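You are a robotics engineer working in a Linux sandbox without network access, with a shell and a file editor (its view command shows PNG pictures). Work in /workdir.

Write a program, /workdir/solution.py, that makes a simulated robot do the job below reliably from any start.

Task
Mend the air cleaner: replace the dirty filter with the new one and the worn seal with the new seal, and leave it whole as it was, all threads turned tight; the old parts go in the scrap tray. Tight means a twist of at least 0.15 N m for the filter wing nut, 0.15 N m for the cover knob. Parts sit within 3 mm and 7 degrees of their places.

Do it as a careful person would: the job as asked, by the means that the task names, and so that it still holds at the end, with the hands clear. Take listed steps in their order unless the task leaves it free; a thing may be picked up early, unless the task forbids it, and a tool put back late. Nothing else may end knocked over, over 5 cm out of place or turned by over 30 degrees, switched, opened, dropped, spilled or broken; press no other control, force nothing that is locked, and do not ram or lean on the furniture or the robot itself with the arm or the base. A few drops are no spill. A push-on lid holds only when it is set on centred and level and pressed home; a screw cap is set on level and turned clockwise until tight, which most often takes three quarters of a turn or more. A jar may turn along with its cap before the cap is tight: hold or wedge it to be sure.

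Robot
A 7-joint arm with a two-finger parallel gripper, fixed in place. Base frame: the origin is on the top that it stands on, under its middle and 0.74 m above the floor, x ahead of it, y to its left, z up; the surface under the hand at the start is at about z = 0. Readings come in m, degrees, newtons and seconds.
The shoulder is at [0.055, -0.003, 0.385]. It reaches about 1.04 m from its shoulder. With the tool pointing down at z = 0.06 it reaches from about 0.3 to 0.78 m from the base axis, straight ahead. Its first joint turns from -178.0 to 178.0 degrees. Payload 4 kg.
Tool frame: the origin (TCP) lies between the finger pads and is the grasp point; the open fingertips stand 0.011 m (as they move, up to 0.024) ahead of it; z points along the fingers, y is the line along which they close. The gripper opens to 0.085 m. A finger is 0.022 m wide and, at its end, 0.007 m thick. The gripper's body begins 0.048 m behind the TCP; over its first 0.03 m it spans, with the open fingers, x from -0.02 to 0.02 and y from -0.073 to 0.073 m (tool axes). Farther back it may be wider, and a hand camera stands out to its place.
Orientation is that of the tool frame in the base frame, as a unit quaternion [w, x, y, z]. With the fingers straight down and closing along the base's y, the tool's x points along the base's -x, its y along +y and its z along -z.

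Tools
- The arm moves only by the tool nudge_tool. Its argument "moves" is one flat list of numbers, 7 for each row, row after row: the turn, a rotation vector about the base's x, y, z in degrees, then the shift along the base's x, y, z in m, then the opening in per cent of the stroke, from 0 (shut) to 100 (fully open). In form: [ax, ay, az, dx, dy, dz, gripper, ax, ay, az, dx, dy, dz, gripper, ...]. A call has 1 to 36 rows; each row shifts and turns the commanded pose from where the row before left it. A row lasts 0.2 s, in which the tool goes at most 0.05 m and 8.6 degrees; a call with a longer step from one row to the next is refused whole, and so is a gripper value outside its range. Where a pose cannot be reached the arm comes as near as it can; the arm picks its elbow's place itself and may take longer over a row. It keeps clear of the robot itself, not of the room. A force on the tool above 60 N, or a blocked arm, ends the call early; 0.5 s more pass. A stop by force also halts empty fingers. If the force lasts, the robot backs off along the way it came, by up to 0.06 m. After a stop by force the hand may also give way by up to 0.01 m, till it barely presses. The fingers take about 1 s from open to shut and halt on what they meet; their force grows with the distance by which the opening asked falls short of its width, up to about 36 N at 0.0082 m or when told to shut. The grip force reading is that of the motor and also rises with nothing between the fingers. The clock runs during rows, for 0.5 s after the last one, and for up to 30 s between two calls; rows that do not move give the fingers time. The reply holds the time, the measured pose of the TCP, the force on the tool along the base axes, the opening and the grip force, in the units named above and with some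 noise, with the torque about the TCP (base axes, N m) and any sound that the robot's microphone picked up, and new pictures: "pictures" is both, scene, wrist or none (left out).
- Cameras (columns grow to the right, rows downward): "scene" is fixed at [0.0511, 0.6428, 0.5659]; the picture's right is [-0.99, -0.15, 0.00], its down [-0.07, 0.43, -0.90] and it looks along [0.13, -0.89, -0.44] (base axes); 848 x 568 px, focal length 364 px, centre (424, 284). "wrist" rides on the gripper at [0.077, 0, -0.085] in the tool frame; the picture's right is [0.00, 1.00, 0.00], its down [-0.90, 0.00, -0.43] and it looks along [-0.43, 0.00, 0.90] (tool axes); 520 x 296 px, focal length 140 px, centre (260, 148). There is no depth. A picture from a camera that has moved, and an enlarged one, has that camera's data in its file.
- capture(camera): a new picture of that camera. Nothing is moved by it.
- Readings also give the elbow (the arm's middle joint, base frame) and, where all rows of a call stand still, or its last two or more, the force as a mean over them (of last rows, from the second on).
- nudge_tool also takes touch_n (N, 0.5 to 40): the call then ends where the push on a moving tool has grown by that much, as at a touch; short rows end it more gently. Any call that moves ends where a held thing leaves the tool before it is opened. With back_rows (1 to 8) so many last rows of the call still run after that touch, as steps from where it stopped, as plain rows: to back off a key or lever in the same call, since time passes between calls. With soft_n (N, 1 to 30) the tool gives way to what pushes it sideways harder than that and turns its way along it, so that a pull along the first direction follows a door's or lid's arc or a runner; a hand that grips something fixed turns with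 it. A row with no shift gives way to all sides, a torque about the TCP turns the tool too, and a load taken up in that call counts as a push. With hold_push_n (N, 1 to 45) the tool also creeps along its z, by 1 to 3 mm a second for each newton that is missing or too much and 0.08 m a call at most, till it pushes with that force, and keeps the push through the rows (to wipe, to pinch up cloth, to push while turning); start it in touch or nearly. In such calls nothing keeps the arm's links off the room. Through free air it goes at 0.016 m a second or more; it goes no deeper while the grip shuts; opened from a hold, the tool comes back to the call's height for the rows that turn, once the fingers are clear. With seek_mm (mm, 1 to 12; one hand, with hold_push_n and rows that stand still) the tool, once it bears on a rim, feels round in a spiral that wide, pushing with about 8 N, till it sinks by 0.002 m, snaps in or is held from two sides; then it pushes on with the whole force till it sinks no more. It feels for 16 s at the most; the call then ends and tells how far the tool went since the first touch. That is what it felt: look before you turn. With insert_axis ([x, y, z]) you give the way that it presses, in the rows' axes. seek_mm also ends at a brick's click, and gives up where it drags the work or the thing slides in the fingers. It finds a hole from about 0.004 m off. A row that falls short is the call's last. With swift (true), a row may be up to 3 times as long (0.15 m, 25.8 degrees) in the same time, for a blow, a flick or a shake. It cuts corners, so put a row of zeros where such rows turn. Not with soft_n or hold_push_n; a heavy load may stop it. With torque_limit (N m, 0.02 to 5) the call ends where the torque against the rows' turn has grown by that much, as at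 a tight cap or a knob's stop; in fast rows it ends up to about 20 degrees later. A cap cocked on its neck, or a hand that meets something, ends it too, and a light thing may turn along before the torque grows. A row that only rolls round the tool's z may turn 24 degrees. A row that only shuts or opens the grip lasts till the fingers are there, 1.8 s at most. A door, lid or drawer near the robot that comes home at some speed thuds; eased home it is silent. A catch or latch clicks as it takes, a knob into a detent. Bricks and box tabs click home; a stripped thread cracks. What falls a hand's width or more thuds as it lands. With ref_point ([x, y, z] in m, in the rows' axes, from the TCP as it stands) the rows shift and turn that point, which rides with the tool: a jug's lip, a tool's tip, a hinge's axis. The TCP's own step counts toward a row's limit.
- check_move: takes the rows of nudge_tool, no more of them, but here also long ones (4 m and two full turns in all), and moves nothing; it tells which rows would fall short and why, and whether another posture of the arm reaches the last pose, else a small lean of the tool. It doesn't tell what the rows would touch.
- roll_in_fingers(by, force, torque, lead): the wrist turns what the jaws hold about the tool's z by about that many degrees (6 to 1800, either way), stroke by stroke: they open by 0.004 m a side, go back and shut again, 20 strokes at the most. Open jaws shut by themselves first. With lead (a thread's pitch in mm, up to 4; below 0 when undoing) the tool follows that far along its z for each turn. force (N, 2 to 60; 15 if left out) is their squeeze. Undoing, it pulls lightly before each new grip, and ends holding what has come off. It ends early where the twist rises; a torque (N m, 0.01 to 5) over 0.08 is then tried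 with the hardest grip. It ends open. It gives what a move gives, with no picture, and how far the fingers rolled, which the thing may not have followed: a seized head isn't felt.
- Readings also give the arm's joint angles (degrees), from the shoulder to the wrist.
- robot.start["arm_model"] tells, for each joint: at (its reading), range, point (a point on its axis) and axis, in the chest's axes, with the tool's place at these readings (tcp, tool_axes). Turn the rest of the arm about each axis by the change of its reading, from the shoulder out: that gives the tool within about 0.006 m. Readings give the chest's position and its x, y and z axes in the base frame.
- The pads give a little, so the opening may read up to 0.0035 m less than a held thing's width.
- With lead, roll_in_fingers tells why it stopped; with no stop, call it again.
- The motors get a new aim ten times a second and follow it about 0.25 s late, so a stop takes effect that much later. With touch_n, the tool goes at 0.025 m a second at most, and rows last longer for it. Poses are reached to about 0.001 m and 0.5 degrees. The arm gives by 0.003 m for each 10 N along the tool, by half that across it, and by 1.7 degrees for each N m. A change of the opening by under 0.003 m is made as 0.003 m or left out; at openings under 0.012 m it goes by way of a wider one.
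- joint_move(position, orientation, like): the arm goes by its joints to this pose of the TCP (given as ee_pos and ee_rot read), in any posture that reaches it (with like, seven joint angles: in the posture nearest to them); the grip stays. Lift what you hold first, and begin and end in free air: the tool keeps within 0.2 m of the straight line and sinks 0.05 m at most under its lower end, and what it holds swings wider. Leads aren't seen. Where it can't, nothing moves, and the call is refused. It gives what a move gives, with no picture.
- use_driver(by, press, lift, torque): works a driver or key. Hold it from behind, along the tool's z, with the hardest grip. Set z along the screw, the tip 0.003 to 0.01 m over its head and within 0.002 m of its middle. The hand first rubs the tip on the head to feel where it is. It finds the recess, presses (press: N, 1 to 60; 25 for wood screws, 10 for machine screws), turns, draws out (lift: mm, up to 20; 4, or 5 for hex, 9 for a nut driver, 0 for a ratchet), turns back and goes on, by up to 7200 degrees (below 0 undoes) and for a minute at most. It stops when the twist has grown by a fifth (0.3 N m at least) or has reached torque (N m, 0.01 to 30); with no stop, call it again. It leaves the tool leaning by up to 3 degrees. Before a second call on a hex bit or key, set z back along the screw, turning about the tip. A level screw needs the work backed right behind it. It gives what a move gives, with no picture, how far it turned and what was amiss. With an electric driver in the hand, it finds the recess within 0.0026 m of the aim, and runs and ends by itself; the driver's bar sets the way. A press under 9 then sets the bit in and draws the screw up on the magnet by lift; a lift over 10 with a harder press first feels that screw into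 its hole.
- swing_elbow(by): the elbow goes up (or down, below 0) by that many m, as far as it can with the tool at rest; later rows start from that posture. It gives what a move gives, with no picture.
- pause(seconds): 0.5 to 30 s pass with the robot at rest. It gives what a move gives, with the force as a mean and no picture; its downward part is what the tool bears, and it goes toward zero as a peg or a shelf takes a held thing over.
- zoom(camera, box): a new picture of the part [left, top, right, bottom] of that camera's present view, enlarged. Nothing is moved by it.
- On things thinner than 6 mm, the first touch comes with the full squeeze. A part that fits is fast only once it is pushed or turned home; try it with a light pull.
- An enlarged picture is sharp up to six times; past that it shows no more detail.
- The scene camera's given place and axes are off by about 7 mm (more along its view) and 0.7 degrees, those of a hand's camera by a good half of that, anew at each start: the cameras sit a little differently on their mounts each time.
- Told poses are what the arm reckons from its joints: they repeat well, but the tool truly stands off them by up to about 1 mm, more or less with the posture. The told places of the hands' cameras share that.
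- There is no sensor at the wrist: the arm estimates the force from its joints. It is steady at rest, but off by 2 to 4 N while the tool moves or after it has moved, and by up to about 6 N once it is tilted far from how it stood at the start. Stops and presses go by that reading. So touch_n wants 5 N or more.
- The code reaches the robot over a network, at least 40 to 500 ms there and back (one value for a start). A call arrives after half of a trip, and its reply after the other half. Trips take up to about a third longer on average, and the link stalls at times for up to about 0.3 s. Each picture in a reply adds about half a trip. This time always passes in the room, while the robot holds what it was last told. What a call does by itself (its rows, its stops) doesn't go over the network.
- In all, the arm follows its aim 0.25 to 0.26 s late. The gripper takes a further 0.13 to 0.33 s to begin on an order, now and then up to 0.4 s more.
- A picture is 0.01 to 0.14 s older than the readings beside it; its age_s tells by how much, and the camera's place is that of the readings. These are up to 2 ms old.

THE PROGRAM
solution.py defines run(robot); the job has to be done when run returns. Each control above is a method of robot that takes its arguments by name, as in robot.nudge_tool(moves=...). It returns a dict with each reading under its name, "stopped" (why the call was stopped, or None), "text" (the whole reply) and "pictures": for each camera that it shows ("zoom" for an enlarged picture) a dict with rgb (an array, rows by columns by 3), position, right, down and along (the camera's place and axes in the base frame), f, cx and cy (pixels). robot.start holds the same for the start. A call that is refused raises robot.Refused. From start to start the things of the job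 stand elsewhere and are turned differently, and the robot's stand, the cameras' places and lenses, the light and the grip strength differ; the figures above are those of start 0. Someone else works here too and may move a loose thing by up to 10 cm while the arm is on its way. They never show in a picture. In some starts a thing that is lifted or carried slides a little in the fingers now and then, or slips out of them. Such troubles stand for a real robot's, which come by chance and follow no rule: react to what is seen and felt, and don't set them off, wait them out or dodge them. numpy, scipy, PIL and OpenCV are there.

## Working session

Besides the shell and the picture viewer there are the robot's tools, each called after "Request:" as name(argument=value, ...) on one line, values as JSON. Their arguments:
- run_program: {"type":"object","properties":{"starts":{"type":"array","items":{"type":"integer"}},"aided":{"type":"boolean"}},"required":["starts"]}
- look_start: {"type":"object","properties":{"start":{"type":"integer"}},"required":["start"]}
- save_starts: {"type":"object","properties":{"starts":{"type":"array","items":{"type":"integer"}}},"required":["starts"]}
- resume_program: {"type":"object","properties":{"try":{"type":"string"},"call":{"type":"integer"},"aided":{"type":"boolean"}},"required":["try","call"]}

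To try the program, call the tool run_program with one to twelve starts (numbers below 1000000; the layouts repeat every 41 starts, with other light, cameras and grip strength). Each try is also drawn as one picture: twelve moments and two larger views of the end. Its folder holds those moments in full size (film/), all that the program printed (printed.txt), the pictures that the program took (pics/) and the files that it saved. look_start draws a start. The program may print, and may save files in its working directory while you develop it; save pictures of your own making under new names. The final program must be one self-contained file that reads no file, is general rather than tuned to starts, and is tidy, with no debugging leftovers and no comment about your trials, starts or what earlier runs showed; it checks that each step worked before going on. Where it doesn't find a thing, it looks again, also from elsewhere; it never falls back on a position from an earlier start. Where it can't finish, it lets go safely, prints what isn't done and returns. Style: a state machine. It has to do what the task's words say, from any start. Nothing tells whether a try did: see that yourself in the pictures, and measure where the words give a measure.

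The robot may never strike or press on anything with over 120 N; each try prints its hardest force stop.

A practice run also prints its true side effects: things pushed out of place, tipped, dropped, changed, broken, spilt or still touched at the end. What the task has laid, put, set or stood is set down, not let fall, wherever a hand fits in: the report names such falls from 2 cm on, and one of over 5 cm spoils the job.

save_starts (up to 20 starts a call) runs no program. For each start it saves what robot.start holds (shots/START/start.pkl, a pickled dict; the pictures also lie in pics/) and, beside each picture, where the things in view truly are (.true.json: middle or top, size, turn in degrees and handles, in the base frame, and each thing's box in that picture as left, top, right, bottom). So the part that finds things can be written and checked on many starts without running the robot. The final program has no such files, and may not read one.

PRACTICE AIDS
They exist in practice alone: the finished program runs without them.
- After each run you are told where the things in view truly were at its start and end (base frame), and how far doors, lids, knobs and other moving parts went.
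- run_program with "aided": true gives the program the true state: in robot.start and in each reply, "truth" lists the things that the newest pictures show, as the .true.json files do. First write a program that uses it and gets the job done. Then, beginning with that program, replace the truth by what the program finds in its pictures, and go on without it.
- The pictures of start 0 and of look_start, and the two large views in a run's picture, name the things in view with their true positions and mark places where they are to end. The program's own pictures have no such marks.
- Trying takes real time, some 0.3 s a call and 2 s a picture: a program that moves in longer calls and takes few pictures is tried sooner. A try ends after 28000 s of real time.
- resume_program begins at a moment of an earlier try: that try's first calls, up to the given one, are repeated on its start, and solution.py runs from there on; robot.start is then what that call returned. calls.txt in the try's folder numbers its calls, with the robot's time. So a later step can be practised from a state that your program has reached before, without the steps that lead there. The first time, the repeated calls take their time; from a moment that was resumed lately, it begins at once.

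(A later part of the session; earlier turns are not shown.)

```bash
cd /workdir && ls && wc -l src/*.py && cat build.sh && tail -5 solution.py
```

```text
build.sh
dev
layouts.txt
lg.sh
ov.sh
pics
runs
shots
solution.py
src
start0
tile.py
view
  145 src/a_base.py
  126 src/b_parts.py
  411 src/c_vision.py
  215 src/d_bench.py
  216 src/e_arm.py
  821 src/f_job.py
 1934 total
#!/bin/bash
# build.sh final | build.sh dev [resume-pickle]
cd /workdir
cat src/a_base.py src/b_parts.py src/c_vision.py src/d_bench.py src/e_arm.py src/f_job.py > solution.py
if [ "$1" != final ]; then cat dev/wrap.py >> solution.py; echo "RESUME = '$2'" >> solution.py; fi
python -m pyflakes solution.py 2>/dev/null | head; python -c "import ast;ast.parse(open('solution.py').read())"; wc -l solution.py
    for k in rng.permutation(len(pool))[:count]: DROPS.append(pool[k])
UNTIL = 0
_hook(Job, "next_step", lambda s, r: s.steps.clear() if len(s.steps) <= UNTIL else None)
RESUME = '/workdir/runs/045_start27/state_159.pkl'
UNTIL = 8
```

```bash
cd /workdir && cat src/a_base.py src/b_parts.py
```

```text
"""Service the air cleaner: swap its filter and seal, then close it up tight.

Lengths are in metres, angles in degrees, poses in the robot's base frame.  A part's own frame has
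its origin in the middle of its underside and z along its bore.
"""
import contextlib
import copy
import dataclasses
import functools
import itertools
import math
from enum import Enum, auto

import cv2
import numpy as np
from scipy import ndimage
from scipy.optimize import least_squares
from scipy.spatial.transform import Rotation

UP = np.array([0.0, 0.0, 1.0])


class Setback(Exception):
    """A step did not work out; the state machine may try it again."""


# ---------------------------------------------------------------------------------------------
# Geometry
# ---------------------------------------------------------------------------------------------

def rot_z(angle):
    c, s = math.cos(math.radians(angle)), math.sin(math.radians(angle))
    return np.array([[c, -s, 0], [s, c, 0], [0, 0, 1]])


def rot_y(angle):
    c, s = math.cos(math.radians(angle)), math.sin(math.radians(angle))
    return np.array([[c, 0, s], [0, 1, 0], [-s, 0, c]])


def wrap(angle, period=360):
    return (angle + period / 2) % period - period / 2


def at_height(point, z):
    return np.array([point[0], point[1], z])


def apart(a, b):
    """Horizontal distance."""
    return math.hypot(a[0] - b[0], a[1] - b[1])


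def circle(radius, z, count=64):
    angle = np.arange(count) * 2 * np.pi / count
    return np.stack([radius * np.cos(angle), radius * np.sin(angle), np.full(count, z)], 1)


def lathe(*profile):
    """Corner points of a convex solid of revolution with these (radius, z) rings."""
    return np.vstack([circle(radius, z) for radius, z in profile])


def box(xs, ys, zs):
    return np.array(list(itertools.product(xs, ys, zs)), float)


@dataclasses.dataclass
class Pose:
    p: np.ndarray
    R: np.ndarray = dataclasses.field(default_factory=lambda: np.eye(3))

    def __matmul__(self, other):
        return Pose(self.p + self.R @ other.p, self.R @ other.R)

    def inverse(self):
        return Pose(-self.R.T @ self.p, self.R.T)

    def apply(self, points):
        return points @ self.R.T + self.p

    def moved(self, shift):
        return Pose(self.p + shift, self.R)

    @property
    def yaw(self):
        """Heading of the x axis, read off the y axis so that it holds at any lean."""
        side = np.cross(UP, self.R[:, 0]) @ self.R[:, 1]
        y = self.R[:, 1] * (1 if side >= 0 else -1)
        return math.degrees(math.atan2(-y[0], y[1]))

    @property
    def tilt(self):
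        return math.degrees(math.acos(np.clip(self.R[2, 2], -1, 1)))


# ---------------------------------------------------------------------------------------------
# The robot's build
# ---------------------------------------------------------------------------------------------

SHOULDER = np.array([0.06, 0.0, 0.385])
UPPER_ARM, FOREARM, WRIST_TO_TCP = 0.4208, 0.3143, 0.3095
STROKE = 0.085
PAD_HALF_WIDTH, PAD_LENGTH = 0.011, 0.0375


def tool_axes(yaw, lean=0.0):
    """Fingers down with the camera towards `yaw`; a lean swings them that way, the camera up."""
    return rot_z(yaw) @ rot_y(-lean) @ np.diag([1.0, -1.0, -1.0])


def lean_of(pose):
    return math.degrees(math.atan2(pose.R[2, 0], -pose.R[2, 2]))


def bearing(point):
    return math.degrees(math.atan2(point[1] - SHOULDER[1], point[0] - SHOULDER[0]))


def polar(angle, radius, z):
    return at_height(SHOULDER, z) + rot_z(angle)[:, 0] * radius


def fingertip(width):
    """How far the fingertips stand ahead of the TCP at this opening."""
    return math.sqrt(0.0575 ** 2 - (0.037 - (STROKE - width) / 2) ** 2) - 0.033


def finger_boxes(width):
    """The fingers and the front of the gripper as (xs, ys, zs) ranges in the tool frame."""
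    half, tip = width / 2, fingertip(width)
    boxes = [((-0.02, 0.02), (-0.05, 0.05), (-0.07, -0.048)),
             ((-0.036, 0.036), (-0.045, 0.045), (-0.11, -0.075))]
    for side in (1, -1):
        boxes += [((-0.011, 0.011), (side * half, side * (half + 0.008)), (tip - PAD_LENGTH, tip)),
                  ((-0.014, 0.014), (side * half, side * (half + 0.02)), (tip - 0.05, tip - 0.02)),
                  ((-0.019, 0.019), (side * (half + 0.002), side * (half + 0.03)), (-0.07, tip - 0.045)),
                  ((-0.02, 0.02), (side * 0.03, side * 0.073), (-0.095, -0.05))]
    return boxes


WRIST_BOXES = [((0.04, 0.10), (-0.02, 0.02), (-0.125, -0.085)),
               ((-0.055, -0.035), (-0.02, 0.02), (-0.125, -0.087)),
               ((0.0, 0.08), (-0.046, 0.046), (-0.175, -0.145)),
               ((-0.042, 0.042), (-0.042, 0.042), (-0.35, -0.11))]


# ---------------------------------------------------------------------------------------------
# The parts
# ---------------------------------------------------------------------------------------------

SURE = 0.42    # share of an outline that a picture has to bear out


@dataclasses.dataclass(frozen=True, eq=False)
class Part:
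    name: str
    radius: float
    height: float
    pieces: tuple              # convex solids that make up its outline
    rings: tuple               # other sharp circles: (radius, z, +1 if the tint is higher inside)
    tint: tuple                # weights of red, green and blue that set it off from its background
    hue: tuple                 # ranges of ln(R/G) and of ln(G/B) on it
    patch: tuple               # (inner radius, outer radius, z) of the ring that shows this hue
    seat: float = 0.0          # height of its underside when fitted
    grip_width: float = 0.0
    grip_level: float = 0.0    # how far above its underside the fingertips end
    squeeze: float = 0.0       # the opening to ask for when holding it
    leans: tuple = (0,)        # leans of the hand that can work it on the stud, best first
    lead: float = 0.0          # pitch of its thread
    free_run: float = 0.0      # how far above its seat it rests before its thread or push fit takes
    period: float = 0.0        # the turn after which it looks the same, 0 if round
    tilts: tuple = (90,)       # tilts at which it can lie once it has fallen over
    mouth: tuple = ()          # radii of a ring within a bore that only its underside has, and of one round it
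    evidence: float = SURE     # share of its outline that has to be seen before it counts as found
    shiny: bool = False        # its brightness varies too much to go by
    dark: bool = False         # it is set off by being dark and grey, not by a tint


def knob_ribs():
    rib = np.vstack([box((0.013,), (-0.003, 0.003), (0.0102, 0.0218)),
                     box((0.0163,), (-0.0013, 0.0013), (0.0102, 0.0218))])
    return tuple(rib @ rot_z(angle).T for angle in np.arange(22.5, 360, 45))


def nut_wings():
    wing = np.array([(x, y, z) for y in (-0.0017, 0.0017) for x, z in
                     ((0.007, 0.002), (0.0095, 0.002), (0.0175, 0.006), (0.0205, 0.0125),
                      (0.018, 0.017), (0.0115, 0.017), (0.007, 0.009))])
    return wing, wing @ rot_z(180).T


def seal(name, tint, hue, squeeze):
    return Part(name, 0.023, 0.010, (lathe((0.023, 0), (0.023, 0.010)),), ((0.0133, 0.010, -1),),
                tint, hue, (0.014, 0.022, 0.008), seat=0.030, grip_width=0.046, grip_level=0.002,
                squeeze=squeeze, leans=(30, 40, 45, 50, 55, -30), free_run=0.015, evidence=0.52)


def filter_element(name, hue, **more):
    return Part(name, 0.029, 0.048, (lathe((0.029, 0.045), (0.029, 0.048)),), ((0.0047, 0.048, -1),),
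                (1, 0, -1.2), hue, (0.008, 0.027, 0.048), seat=0.040, grip_width=0.058,
                grip_level=0.034, leans=(0, 15, 25, 35, 45, -20), **more)


TAN = ((0.10, 0.55), (0.15, 0.70))
NEW_SEAL = seal("new seal", (-1, 1.5, -0.5), ((-2.5, -0.25), (0.08, 1.2)), squeeze=0.041)
WORN_SEAL = seal("worn seal", (1, 0, -1.3), TAN, squeeze=0.035)
NEW_FILTER = filter_element("new filter", ((0.40, 1.5), (0.30, 2.5)), free_run=NEW_SEAL.free_run,
                            tilts=(90, 180), mouth=(0.009, 0.02))
DIRTY_FILTER = filter_element("dirty filter", TAN)
NUT = Part("wing nut", 0.020, 0.017,
           (lathe((0.0095, 0), (0.0095, 0.0078), (0.0083, 0.009)), *nut_wings()), (),
           (-1, 2, -1), ((-0.05, 0.55), (0.2, 3.0)), (0.005, 0.010, 0.008), seat=0.088,
           grip_width=0.019, grip_level=0.0017, lead=0.00125, free_run=0.007, period=180,
           tilts=(90, 131), shiny=True)
COVER = Part("cover", 0.0495, 0.098,
             (lathe((0.0497, 0.002), (0.046, 0.080), (0.042, 0.084)),
              lathe((0.020, 0.084), (0.020, 0.097), (0.019, 0.098))), ((0.004, 0.098, -1),),
             (1, -0.7, -0.3), ((0.45, 2.5), (-0.3, 0.55)), (0.026, 0.042, 0.07), seat=0.030,
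             grip_width=0.040, grip_level=0.0862, tilts=(87, 149, 180))
KNOB = Part("knob", 0.016, 0.023,
            (lathe((0.011, 0), (0.011, 0.0093)), lathe((0.0146, 0.0093), (0.0146, 0.022), (0.0137, 0.023)),
             *knob_ribs()), (),
            (), ((-0.20, 0.30), (-0.20, 0.35)), (0.0, 0.013, 0.020), seat=0.128,
            grip_width=0.030, grip_level=0.008, lead=0.001, free_run=0.0065, period=45,
            tilts=(67, 90, 180), mouth=(0.0018, 0.0075), evidence=0.46, dark=True)
PAN = Part("base", 0.053, 0.040, (), ((0.050, 0.030, 1), (0.051, 0.040, -1)),
           (0.33, 0.33, 0.33), ((-0.20, 0.35), (-0.20, 0.40)), (0.025, 0.058, 0.030))

STUD_TIP, SPIGOT_TOP, SPIGOT_RADIUS = 0.137, 0.05, 0.0135
PLATE_SIZE, PLATE_RADIUS, PLATE_HEIGHT = np.array([0.16, 0.12]), 0.10, 0.008
COVER_SHOULDER, COVER_WALL = 0.084, 0.003
TRAY_SIZE, TRAY_HEIGHT, TRAY_WALL, TRAY_FLOOR = np.array([0.19, 0.14]), 0.03, 0.01, 0.004


@functools.cache
def pinch(width, low, high, lean):
    """The tool pose that centres the pads on the z axis between two heights, fingertips at the lower."""
    axes, tip = tool_axes(0, lean), fingertip(width)
    pad = box(np.linspace(-PAD_HALF_WIDTH, PAD_HALF_WIDTH, 23), (0,),
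              np.linspace(tip - PAD_LENGTH, tip, 38)) @ axes.T
    level = low - pad[:, 2].min()
    return Pose(np.array([-pad[pad[:, 2] + level <= max(high, low + 0.005), 0].mean(), 0, level]), axes)


def grip_on(part, lean):
    """Pose of the tool in the frame of an upright part that it holds with this lean."""
    return pinch(part.grip_width, part.grip_level, part.height, lean)


def waist(part):
    """The point of a part about which it is gripped."""
    return UP * (part.grip_level + part.height) / 2


def envelope(part):
    """Points round a part and across its two ends."""
    return lathe(*itertools.product(part.radius * np.array([1, 0.6, 0.2]), (0, part.height)))[::4]


def whole(part):
    """The part with an outline that holds from any side."""
    pieces = (lathe((part.radius, 0), (part.radius, part.height)),) if len(part.pieces) == 1 else part.pieces
    return dataclasses.replace(part, pieces=pieces, rings=())


def resting(part, place, heading, tilt):
    """The pose of a part that lies on this place with its top tilted towards `heading`."""
    axes = rot_z(heading) @ rot_y(tilt) @ rot_z(90)
    lowest = (np.vstack(whole(part).pieces) @ axes[2]).min()
    return Pose(place - at_height(axes[:, 2] * part.height / 2, lowest), axes)
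```

```bash
cd /workdir && cat src/c_vision.py
```

```text
# ---------------------------------------------------------------------------------------------
# Seeing
# ---------------------------------------------------------------------------------------------

def sample(image, pixels):
    """Interpolate an image at an array of (column, row) places; zero outside it."""
    pixels = (pixels - 0.5).astype(np.float32)
    return cv2.remap(image, pixels[..., 0], pixels[..., 1], cv2.INTER_LINEAR)


def ramp(value, low, high):
    return np.clip((value - low) / (high - low), 0, 1)


def band(value, limits, soft=0.06):
    return ramp(value, limits[0] - soft, limits[0] + soft) * ramp(value, limits[1] + soft, limits[1] - soft)


def told_camera(picture):
    axes = np.stack([picture["right"], picture["down"], picture["along"]], 1)
    return Pose(np.array(picture["position"]), Rotation.from_matrix(axes).as_matrix())


class View:
    """A picture with its camera.  A wrist view also knows the hand and which pixels that hides."""

    def __init__(self, picture, hand=None, seat=None, width=None):
        self.rgb = cv2.GaussianBlur(picture["rgb"].astype(np.float32), (0, 0), 0.7)
        self.focal, self.centre = picture["f"], np.array([picture["cx"], picture["cy"]])
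        self.camera, self.hand, self.width = told_camera(picture), hand, width
        self.clear = np.ones(self.rgb.shape[:2], np.float32)
        logs = np.log(self.rgb + 6)
        self.light = logs.mean(-1)
        self.red_green, self.green_blue = logs[..., 0] - logs[..., 1], logs[..., 1] - logs[..., 2]
        if hand is not None:
            self.reseat(seat)

    def reseat(self, seat):
        """Put the camera at this pose on the hand, and hide nothing but the hand."""
        self.camera = self.hand @ seat
        self.clear[:] = 1
        for ranges in finger_boxes(self.width):
            self.hide(self.hand.apply(box(*ranges)))

    def hide(self, points):
        corners = cv2.convexHull(np.clip(self.project(points), -3000, 3000).astype(np.int32))
        cv2.fillConvexPoly(self.clear, corners, 0)
        cv2.polylines(self.clear, [corners], True, 0, 5)

    def without(self, solids):
        """This view with these things hidden."""
        view = copy.copy(self)
        view.clear = self.clear.copy()
        for solid in solids:
            if solid.top < self.camera.p[2] - 0.02:
                view.hide(solid.corners(0.002))
        return view

    def project(self, points):
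        local = (points - self.camera.p) @ self.camera.R
        return self.centre + self.focal * local[..., :2] / np.maximum(local[..., 2:], 1e-3)

    def pixel_size(self, point):
        return max((point - self.camera.p) @ self.camera.R[:, 2], 0.02) / self.focal

    def tinted(self, part):
        if part.dark:
            return 0.3 * self.rgb.min(-1) - self.rgb.max(-1)
        tint = self.rgb @ np.float32(part.tint)
        return tint * 300 / (self.rgb.sum(-1) + 18) if part.shiny else tint

    def coloured_like(self, part):
        hue = band(self.red_green, part.hue[0]) * band(self.green_blue, part.hue[1])
        return np.maximum(hue, ramp(self.rgb[..., :2].min(-1), 205, 230) * part.shiny).astype(np.float32)

    def dark(self):
        return ramp(self.light - np.median(self.light), -0.3, -0.6)

    def bench_top(self):
        """How much each pixel looks like the bare bench, the bluest broad surface within reach."""
        blue = cv2.GaussianBlur(-self.red_green - self.green_blue, (0, 0), 0.8)
        spots = self.project(np.array([[polar(angle, radius, 0) for angle in range(-110, 111, 2)]
                                       for radius in np.arange(0.2, 0.85, 0.02)]))
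        seen = sample(self.clear, spots) > 0.99
        if seen.sum() < 50:
            return np.zeros_like(blue)
        blues, lights = sample(blue, spots)[seen], sample(self.light, spots)[seen]
        level = np.median(blues[blues > np.percentile(blues, 92) - 0.12])
        light = np.median(lights[blues > level - 0.1])
        return (band(blue - level, (-0.16, 0.3), 0.04) * ramp(self.light - light, 0.65, 0.5)
                * self.clear).astype(np.float32)


class Grid:
    """Square cells over a stretch of the bench; arrays on it are indexed [y, x]."""

    def __init__(self, middle, half, step):
        self.step = step
        self.xs, self.ys = (m + np.arange(-h, h + step / 2, step) for m, h in
                            zip(middle[:2], np.broadcast_to(half, 2)))
        self.x, self.y = np.meshgrid(self.xs, self.ys)

    def points(self, z=0.0):
        return np.stack([self.x, self.y, np.full(self.x.shape, z)], -1)

    def distance(self, point):
        return np.hypot(self.x - point[0], self.y - point[1])

    def pixels(self, points):
        return (points[..., :2] - (self.xs[0], self.ys[0])) / self.step + 0.5

    def best(self, score):
        cell = np.unravel_index(np.argmax(score), score.shape)
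        return np.array([self.x[cell], self.y[cell], 0.0]), float(score[cell])


def mean_over(kernel, values, valid):
    """Mean of the valid values under a kernel at every cell, and the share that was valid."""
    kernel = kernel.astype(np.float32) / kernel.sum()
    share = cv2.filter2D(valid, -1, kernel, borderType=cv2.BORDER_CONSTANT)
    total = cv2.filter2D(values * valid, -1, kernel, borderType=cv2.BORDER_CONSTANT)
    return total / np.maximum(share, 0.05), share


def contrast(view, likeness, part, grid, support):
    """For each cell, how much more alike the pixels on a part there are than those around; NaN where unseen."""
    inner, outer, z = part.patch
    margin = PLATE_RADIUS if part is PAN else part.radius * 1.1
    reach = Grid((0, 0), math.ceil(margin * 1.5 / grid.step) * grid.step, grid.step).distance((0, 0))
    pixels = view.project(grid.points(support + z))
    colour, valid = sample(likeness, pixels), sample(view.clear, pixels)
    inside, share = mean_over((reach >= inner) & (reach <= outer), colour, valid)
    around, _ = mean_over((reach >= margin) & (reach <= margin * 1.5), colour, valid)
    return np.where(share > 0.6, inside - around, np.nan)


def agreed(scores):
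    """Per cell the mean of the two best views, so that a hidden view does no harm."""
    ranked = -np.sort(-np.array(scores), axis=0)
    best = np.nan_to_num(ranked[0], nan=-1.0)
    if len(scores) == 1:
        return best
    return (best + np.where(np.isnan(ranked[1]), 0.6 * best, ranked[1])) / 2


def outline(view, part, pose, spacing=5):
    """Points on the part's visible edges (own frame), with the picture direction of falling tint."""
    eye = pose.inverse().apply(view.camera.p)
    hulls, points, normals = [], [np.zeros((0, 3))], [np.zeros((0, 2))]
    for piece in part.pieces:
        pixels = view.project(pose.apply(piece))
        order = cv2.convexHull(pixels.astype(np.float32), returnPoints=False)[:, 0]
        hulls.append((piece[order], pixels[order]))

    def uncovered(found, skip=None):
        pixels = view.project(pose.apply(found))
        keep = np.ones(len(found), bool)
        for index, (_, hull) in enumerate(hulls):
            if index != skip:
                contour = hull.astype(np.float32)
                keep &= [cv2.pointPolygonTest(contour, tuple(map(float, p)), True) < -1.5 for p in pixels]
        return keep

    for index, (corners, pixels) in enumerate(hulls):
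        sides = np.roll(pixels, -1, 0) - pixels
        lengths = np.linalg.norm(sides, axis=1) + 1e-9
        ends = np.cumsum(lengths)
        along = np.arange(spacing / 2, ends[-1], spacing)
        side = np.searchsorted(ends, along)
        share = (1 - (ends[side] - along) / lengths[side])[:, None]
        found = corners[side] * (1 - share) + np.roll(corners, -1, 0)[side] * share
        normal = sides[side][:, ::-1] * (1, -1) / lengths[side][:, None]
        normal *= np.sign(np.sum((pixels[side] - pixels.mean(0)) * normal, 1))[:, None]
        keep = uncovered(found, index) if len(found) else np.zeros(0, bool)
        points.append(found[keep])
        normals.append(normal[keep])
    for radius, z, sign in part.rings:
        count = int(np.clip(2 * np.pi * radius / view.pixel_size(pose.p) / spacing, 12, 120))
        found = circle(radius, z, count)
        pixels = view.project(pose.apply(found))
        normal = (np.roll(pixels, -1, 0) - np.roll(pixels, 1, 0))[:, ::-1] * (1, -1)
        normal *= sign * np.sign(np.sum((pixels - pixels.mean(0)) * normal, 1))[:, None]
        normal /= np.linalg.norm(normal, axis=1, keepdims=True) + 1e-9
        # A bore's wall shows only where it faces the camera, its dark depth only where it does not.
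        facing = np.sum((found - eye)[:, :2] * found[:, :2], 1) / radius / abs(eye[2] - z)
        keep = facing > 0.05 if part is PAN else (facing < 0.05) | (radius < 0.01)
        points.append(found[keep])
        normals.append(normal[keep])
    points, normals = np.vstack(points), np.vstack(normals)
    if len(points):
        keep = sample(view.clear, view.project(pose.apply(points))[None])[0] > 0.99
        points, normals = points[keep], normals[keep]
    return points, normals


def trace(view, part, pose, reach):
    """Find the picture's edges within `reach` (m) of the part's outline.

    Returns the model points, the pixels found for them, their normals and which ones are sharp.
    """
    points, normals = outline(view, part, pose)
    if not len(points):
        return points, normals, normals, np.zeros(0, bool)
    pixels = view.project(pose.apply(points))
    span = max(2.0, reach / view.pixel_size(pose.apply(UP * part.height)))
    steps = np.arange(-span - 1, span + 1.01, 0.5)
    places = pixels[:, None] + normals[:, None] * steps[:, None]
    profile = sample(view.tinted(part), places)
    valid = sample(view.clear, places) > 0.99
    fall = (profile[:, :-4] - profile[:, 4:]) * (valid[:, :-4] & valid[:, 4:])
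    steps = steps[2:-2]
    peak = np.clip(np.argmax(fall * (1 - 0.4 * (steps / span) ** 2), 1), 1, len(steps) - 2)
    before, top, after = (fall[np.arange(len(peak)), peak + k] for k in (-1, 0, 1))
    offset = steps[peak] + 0.25 * np.clip((before - after) / np.minimum(before - 2 * top + after, -1e-6), -2, 2)
    sharp = (top > 3.5) & (top >= before) & (top >= after)
    return points, pixels + normals * offset[:, None], normals, sharp


def misfit(view, pose, traced):
    """Distances (mm) from the outline at this pose to the traced edges."""
    points, pixels, normals, sharp = traced
    error = np.sum((view.project(pose.apply(points)) - pixels) * normals, 1)
    return (error * view.pixel_size(pose.apply(points.mean(0))) * 1000)[sharp] if len(points) else error


def fit_outline(view, part, place, spreads, reach):
    """Adjust the numbers that `place` turns into a pose until the outline lies on the picture's edges.

    `spreads` says how far from zero each number is likely to be.  Returns the numbers and the share
    of the outline that the picture bears out.
    """
    spreads = np.array(spreads, float)
    scaled = np.zeros(len(spreads))
    for stage in (reach, reach / 2, reach / 4, 0.001, 0.001):
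        traced = trace(view, part, place(scaled * spreads), stage)
        if traced[3].sum() < 10:
            return scaled * spreads, 0.0
        scaled = least_squares(lambda x: np.r_[misfit(view, place(x * spreads), traced), 0.3 * x], scaled,
                               loss="cauchy", f_scale=max(0.25, stage * 200), max_nfev=25).x
    pose = place(scaled * spreads)
    traced = trace(view, part, pose, 0.002)
    close = abs(misfit(view, pose, traced)) < max(0.5, 700 * view.pixel_size(pose.p))
    return scaled * spreads, close.sum() / max(len(traced[3]), 25)


def best_overlay(view, part, poses, shifts):
    """The pose and the shift, of those given, that lay the outline best on the picture's edges."""
    step = np.linalg.norm(shifts[1] - shifts[0]) / view.pixel_size(poses[0].p)
    tint = cv2.GaussianBlur(view.tinted(part), (0, 0), max(0.8, 0.5 * step))
    fall = -np.dstack([cv2.Sobel(tint, -1, 1, 0), cv2.Sobel(tint, -1, 0, 1)]) / 8
    fall *= (view.clear / np.sqrt((fall ** 2).sum(-1) + (4 / max(2, step)) ** 2))[..., None]
    best = -1.0, poses[0], shifts[0]
    for pose in poses:
        points, normals = outline(view, part, pose, spacing=8)
        if len(points) >= 10:
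            agreement = (sample(fall, view.project(pose.apply(points) + shifts[:, None])) * normals).sum(-1)
            scores = (np.maximum(agreement, 0) ** 3).mean(1)
            if scores.max() > best[0]:
                best = scores.max(), pose, shifts[scores.argmax()]
    return best[1:]


def turns_of(part, pose):
    """The poses that a part which is not round could be in, turned about its own axis."""
    turns = np.arange(-part.period / 2, part.period / 2, 5) if part.period else [0]
    return [pose @ Pose(np.zeros(3), rot_z(turn)) for turn in turns]


def looks_right(view, part, pose):
    """True if the part's colour shows at this pose, and the bore of its underside just if that faces up."""
    if part.mouth and not 25 < pose.tilt < 155:
        rings = np.array([circle(radius, part.height * (pose.tilt < 90)) for radius in part.mouth])
        bore, face = np.median(sample(view.light, view.project(pose.apply(rings))), 1)
        if (bore < face - 0.3) != (pose.tilt > 90):
            return False
    inner, outer, z = part.patch
    pixels = view.project(pose.apply(circle((inner + outer) / 2, z)))[None]
    seen = sample(view.clear, pixels)
    return (sample(view.coloured_like(part), pixels) * seen).sum() > 0.3 * seen.sum() > 0


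def measure_standing(view, part, near, within):
    """Pose of a part that stands upright at the height of `near`, and how sure that is (0 to 1)."""
    step = max(0.001, within / 20)
    shifts = Grid((0, 0), within, step).points().reshape(-1, 3)
    guess, shift = best_overlay(view, part, turns_of(part, Pose(near)), shifts)

    def place(x):
        return Pose(near + shift + (x[0], x[1], 0), guess.R @ rot_z(x[2]))

    numbers, sure = fit_outline(view, part, place, (0.005, 0.005, 8), 0.002 + step)
    return place(numbers), sure * looks_right(view, part, place(numbers))


def measure_fallen(view, part, places, within, solids=()):
    """Pose of a part that lies anyhow near one of these places and in no solid, and how sure that is (0 to 1)."""
    shape, step = whole(part), within / 20
    shifts = Grid((0, 0), within, step).points().reshape(-1, 3)
    middle = Pose(UP * part.height / 2)

    def fit(model, guess, freedom):
        def place(x):
            turn = rot_z(x[5]) @ guess.R @ Rotation.from_rotvec([*x[3:5], x[6]], degrees=True).as_matrix()
            return Pose((guess @ middle).p + (x[0], x[1], max(x[2], -0.001)), turn) @ middle.inverse()

        spreads = (0.005, 0.005, 0.008 * freedom, 15 * freedom, 15 * freedom, 15, 10)
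        numbers, sure = fit_outline(view, model, place, spreads, 0.002 + step)
        return place(numbers), sure * looks_right(view, part, place(numbers)), model

    def loosen(pose, _, model):
        free, sure, _ = fit(model, pose, 1)
        change = pose.inverse() @ free
        return pose if change.tilt < 7 and np.linalg.norm((change @ middle).p - middle.p) < 0.007 else free, sure

    def best(results):
        return max(((pose, sure * all(solid.distance((pose @ middle).p) > -0.003 for solid in solids))
                    for pose, sure, *_ in results), key=lambda result: result[1])

    found = []
    for place in places:
        found.append((*measure_standing(view, part, place, within), part))
        for tilt in part.tilts:
            poses = [resting(part, place, heading, tilt) for heading in range(0, 360, 10)]
            guess, shift = best_overlay(view, shape, poses, shifts)
            found.append(fit(shape, guess.moved(shift), 0.001))
    lying = best(found)
    if lying[1] > 0.75:
        return lying
    propped = best(loosen(*result) for result in found)
    return propped if propped[1] > lying[1] + 0.2 else lying


def measure_held(view, part, expected, fresh):
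    """Pose in the tool frame of the part between the pads, and how sure that is (0 to 1).

    One picture tells depth poorly, so only one thing is let vary at a time: a part may be a little off
    centre in a fresh grip, it may slide along the fingers, and it may, least likely, swing between them.
    """
    hand, pivot, model = view.hand, expected.apply(waist(part)), part
    if part.squeeze:
        squash = (1, min(1, view.width / part.grip_width), 1)
        model = dataclasses.replace(part, pieces=(part.pieces[0] * squash,))
    poses = [hand @ expected @ Pose(np.zeros(3), rot_z(turn)) for turn in range(-25, 26, 5) if part.period or not turn]

    def fit(axis, low, high, swing):
        slides = np.arange(low, high + 0.0005, 0.001)[:, None] * np.eye(3)[axis]
        guess, shift = best_overlay(view, model, poses, slides @ hand.R.T)

        def in_hand(x):
            slide = shift @ hand.R + x[0] * np.eye(3)[axis] + (0, x[1], 0)
            return (Pose(pivot + slide, rot_y(x[2] * swing)) @ Pose(-pivot) @ hand.inverse() @ guess
                    @ Pose(np.zeros(3), rot_z(x[3] * bool(part.period))))

        numbers, sure = fit_outline(view, model, lambda x: hand @ in_hand(x), (0.003, 0.0005, 3, 8), 0.0025)
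        return in_hand(numbers), sure * looks_right(view, part, hand @ in_hand(numbers))

    if fresh:
        held, sure = fit(0, -0.001, 0.001, False)
        if sure > 0.5 and np.linalg.norm(held.p - expected.p) < 0.0017:
            return held, sure
    slid = fit(2, -0.004, 0.012, False)
    if slid[1] > 0.5 or part.lead:
        return slid
    swung = fit(2, -0.004, 0.012, True)
    return swung if swung[1] > slid[1] + 0.2 else slid


def calibrate_seat(views, seat, spot):
    """Find the wrist camera's true seat, and the cover's place, from several views of the cover."""
    spreads = np.array([0.004] * 3 + [0.006] * 3 + [0.03] * 2)
    scaled = np.zeros(8)

    def apply(x):
        shift, turn, slide = np.split(x * spreads, (3, 6))
        trial = seat @ Pose(shift, Rotation.from_rotvec(turn).as_matrix())
        for view in views:
            view.camera = view.hand @ trial
        return trial, Pose(spot + (*slide, 0))

    def errors(x, traced):
        pose = apply(x)[1]
        return np.concatenate([misfit(view, pose, edges) for view, edges in zip(views, traced)] + [x])

    for reach in (0.016, 0.008, 0.004, 0.0015, 0.001):
        traced = [trace(view, COVER, apply(scaled)[1], reach) for view in views]
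        scaled = least_squares(errors, scaled, args=(traced,), loss="cauchy", f_scale=max(0.4, reach * 200)).x
    seat, pose = apply(scaled)
    sure = min(np.sum(abs(misfit(view, pose, edges)) < 0.6) / max(len(edges[3]), 25)
               for view, edges in zip(views, traced))
    return seat, pose.p, sure


def tray_match(views, grid, last=None):
    """Best (pose, score) for the tray: a patch of its size that is not bench, with bench around it."""
    pixels = [view.project(grid.points(TRAY_HEIGHT / 2)) for view in views]
    valid = sum(sample(view.clear, uv) for view, uv in zip(views, pixels))
    bench = sum(sample(view.bench_top(), uv) for view, uv in zip(views, pixels)) / np.maximum(valid, 1e-3)
    valid = np.minimum(valid, 1)
    cells = Grid((0, 0), math.ceil(0.16 / grid.step) * grid.step, grid.step).points()
    best = Pose(np.zeros(3)), -1.0
    for yaw in range(0, 180, 3):
        beyond = (abs((cells @ rot_z(yaw))[..., :2]) - TRAY_SIZE / 2).max(-1)
        inside, share = mean_over(beyond < -0.004, bench, valid)
        around, rim = mean_over((beyond > 0.004) & (beyond < 0.03), bench, valid)
        moved = 0 if last is None else ramp(grid.distance(last), 0.015, 0.03)
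        spot, score = grid.best(np.where((share > 0.45) & (rim > 0.35), around - inside - 0.15 * moved, -1))
        if score > best[1]:
            best = Pose(spot, rot_z(yaw)), score
    return best
```

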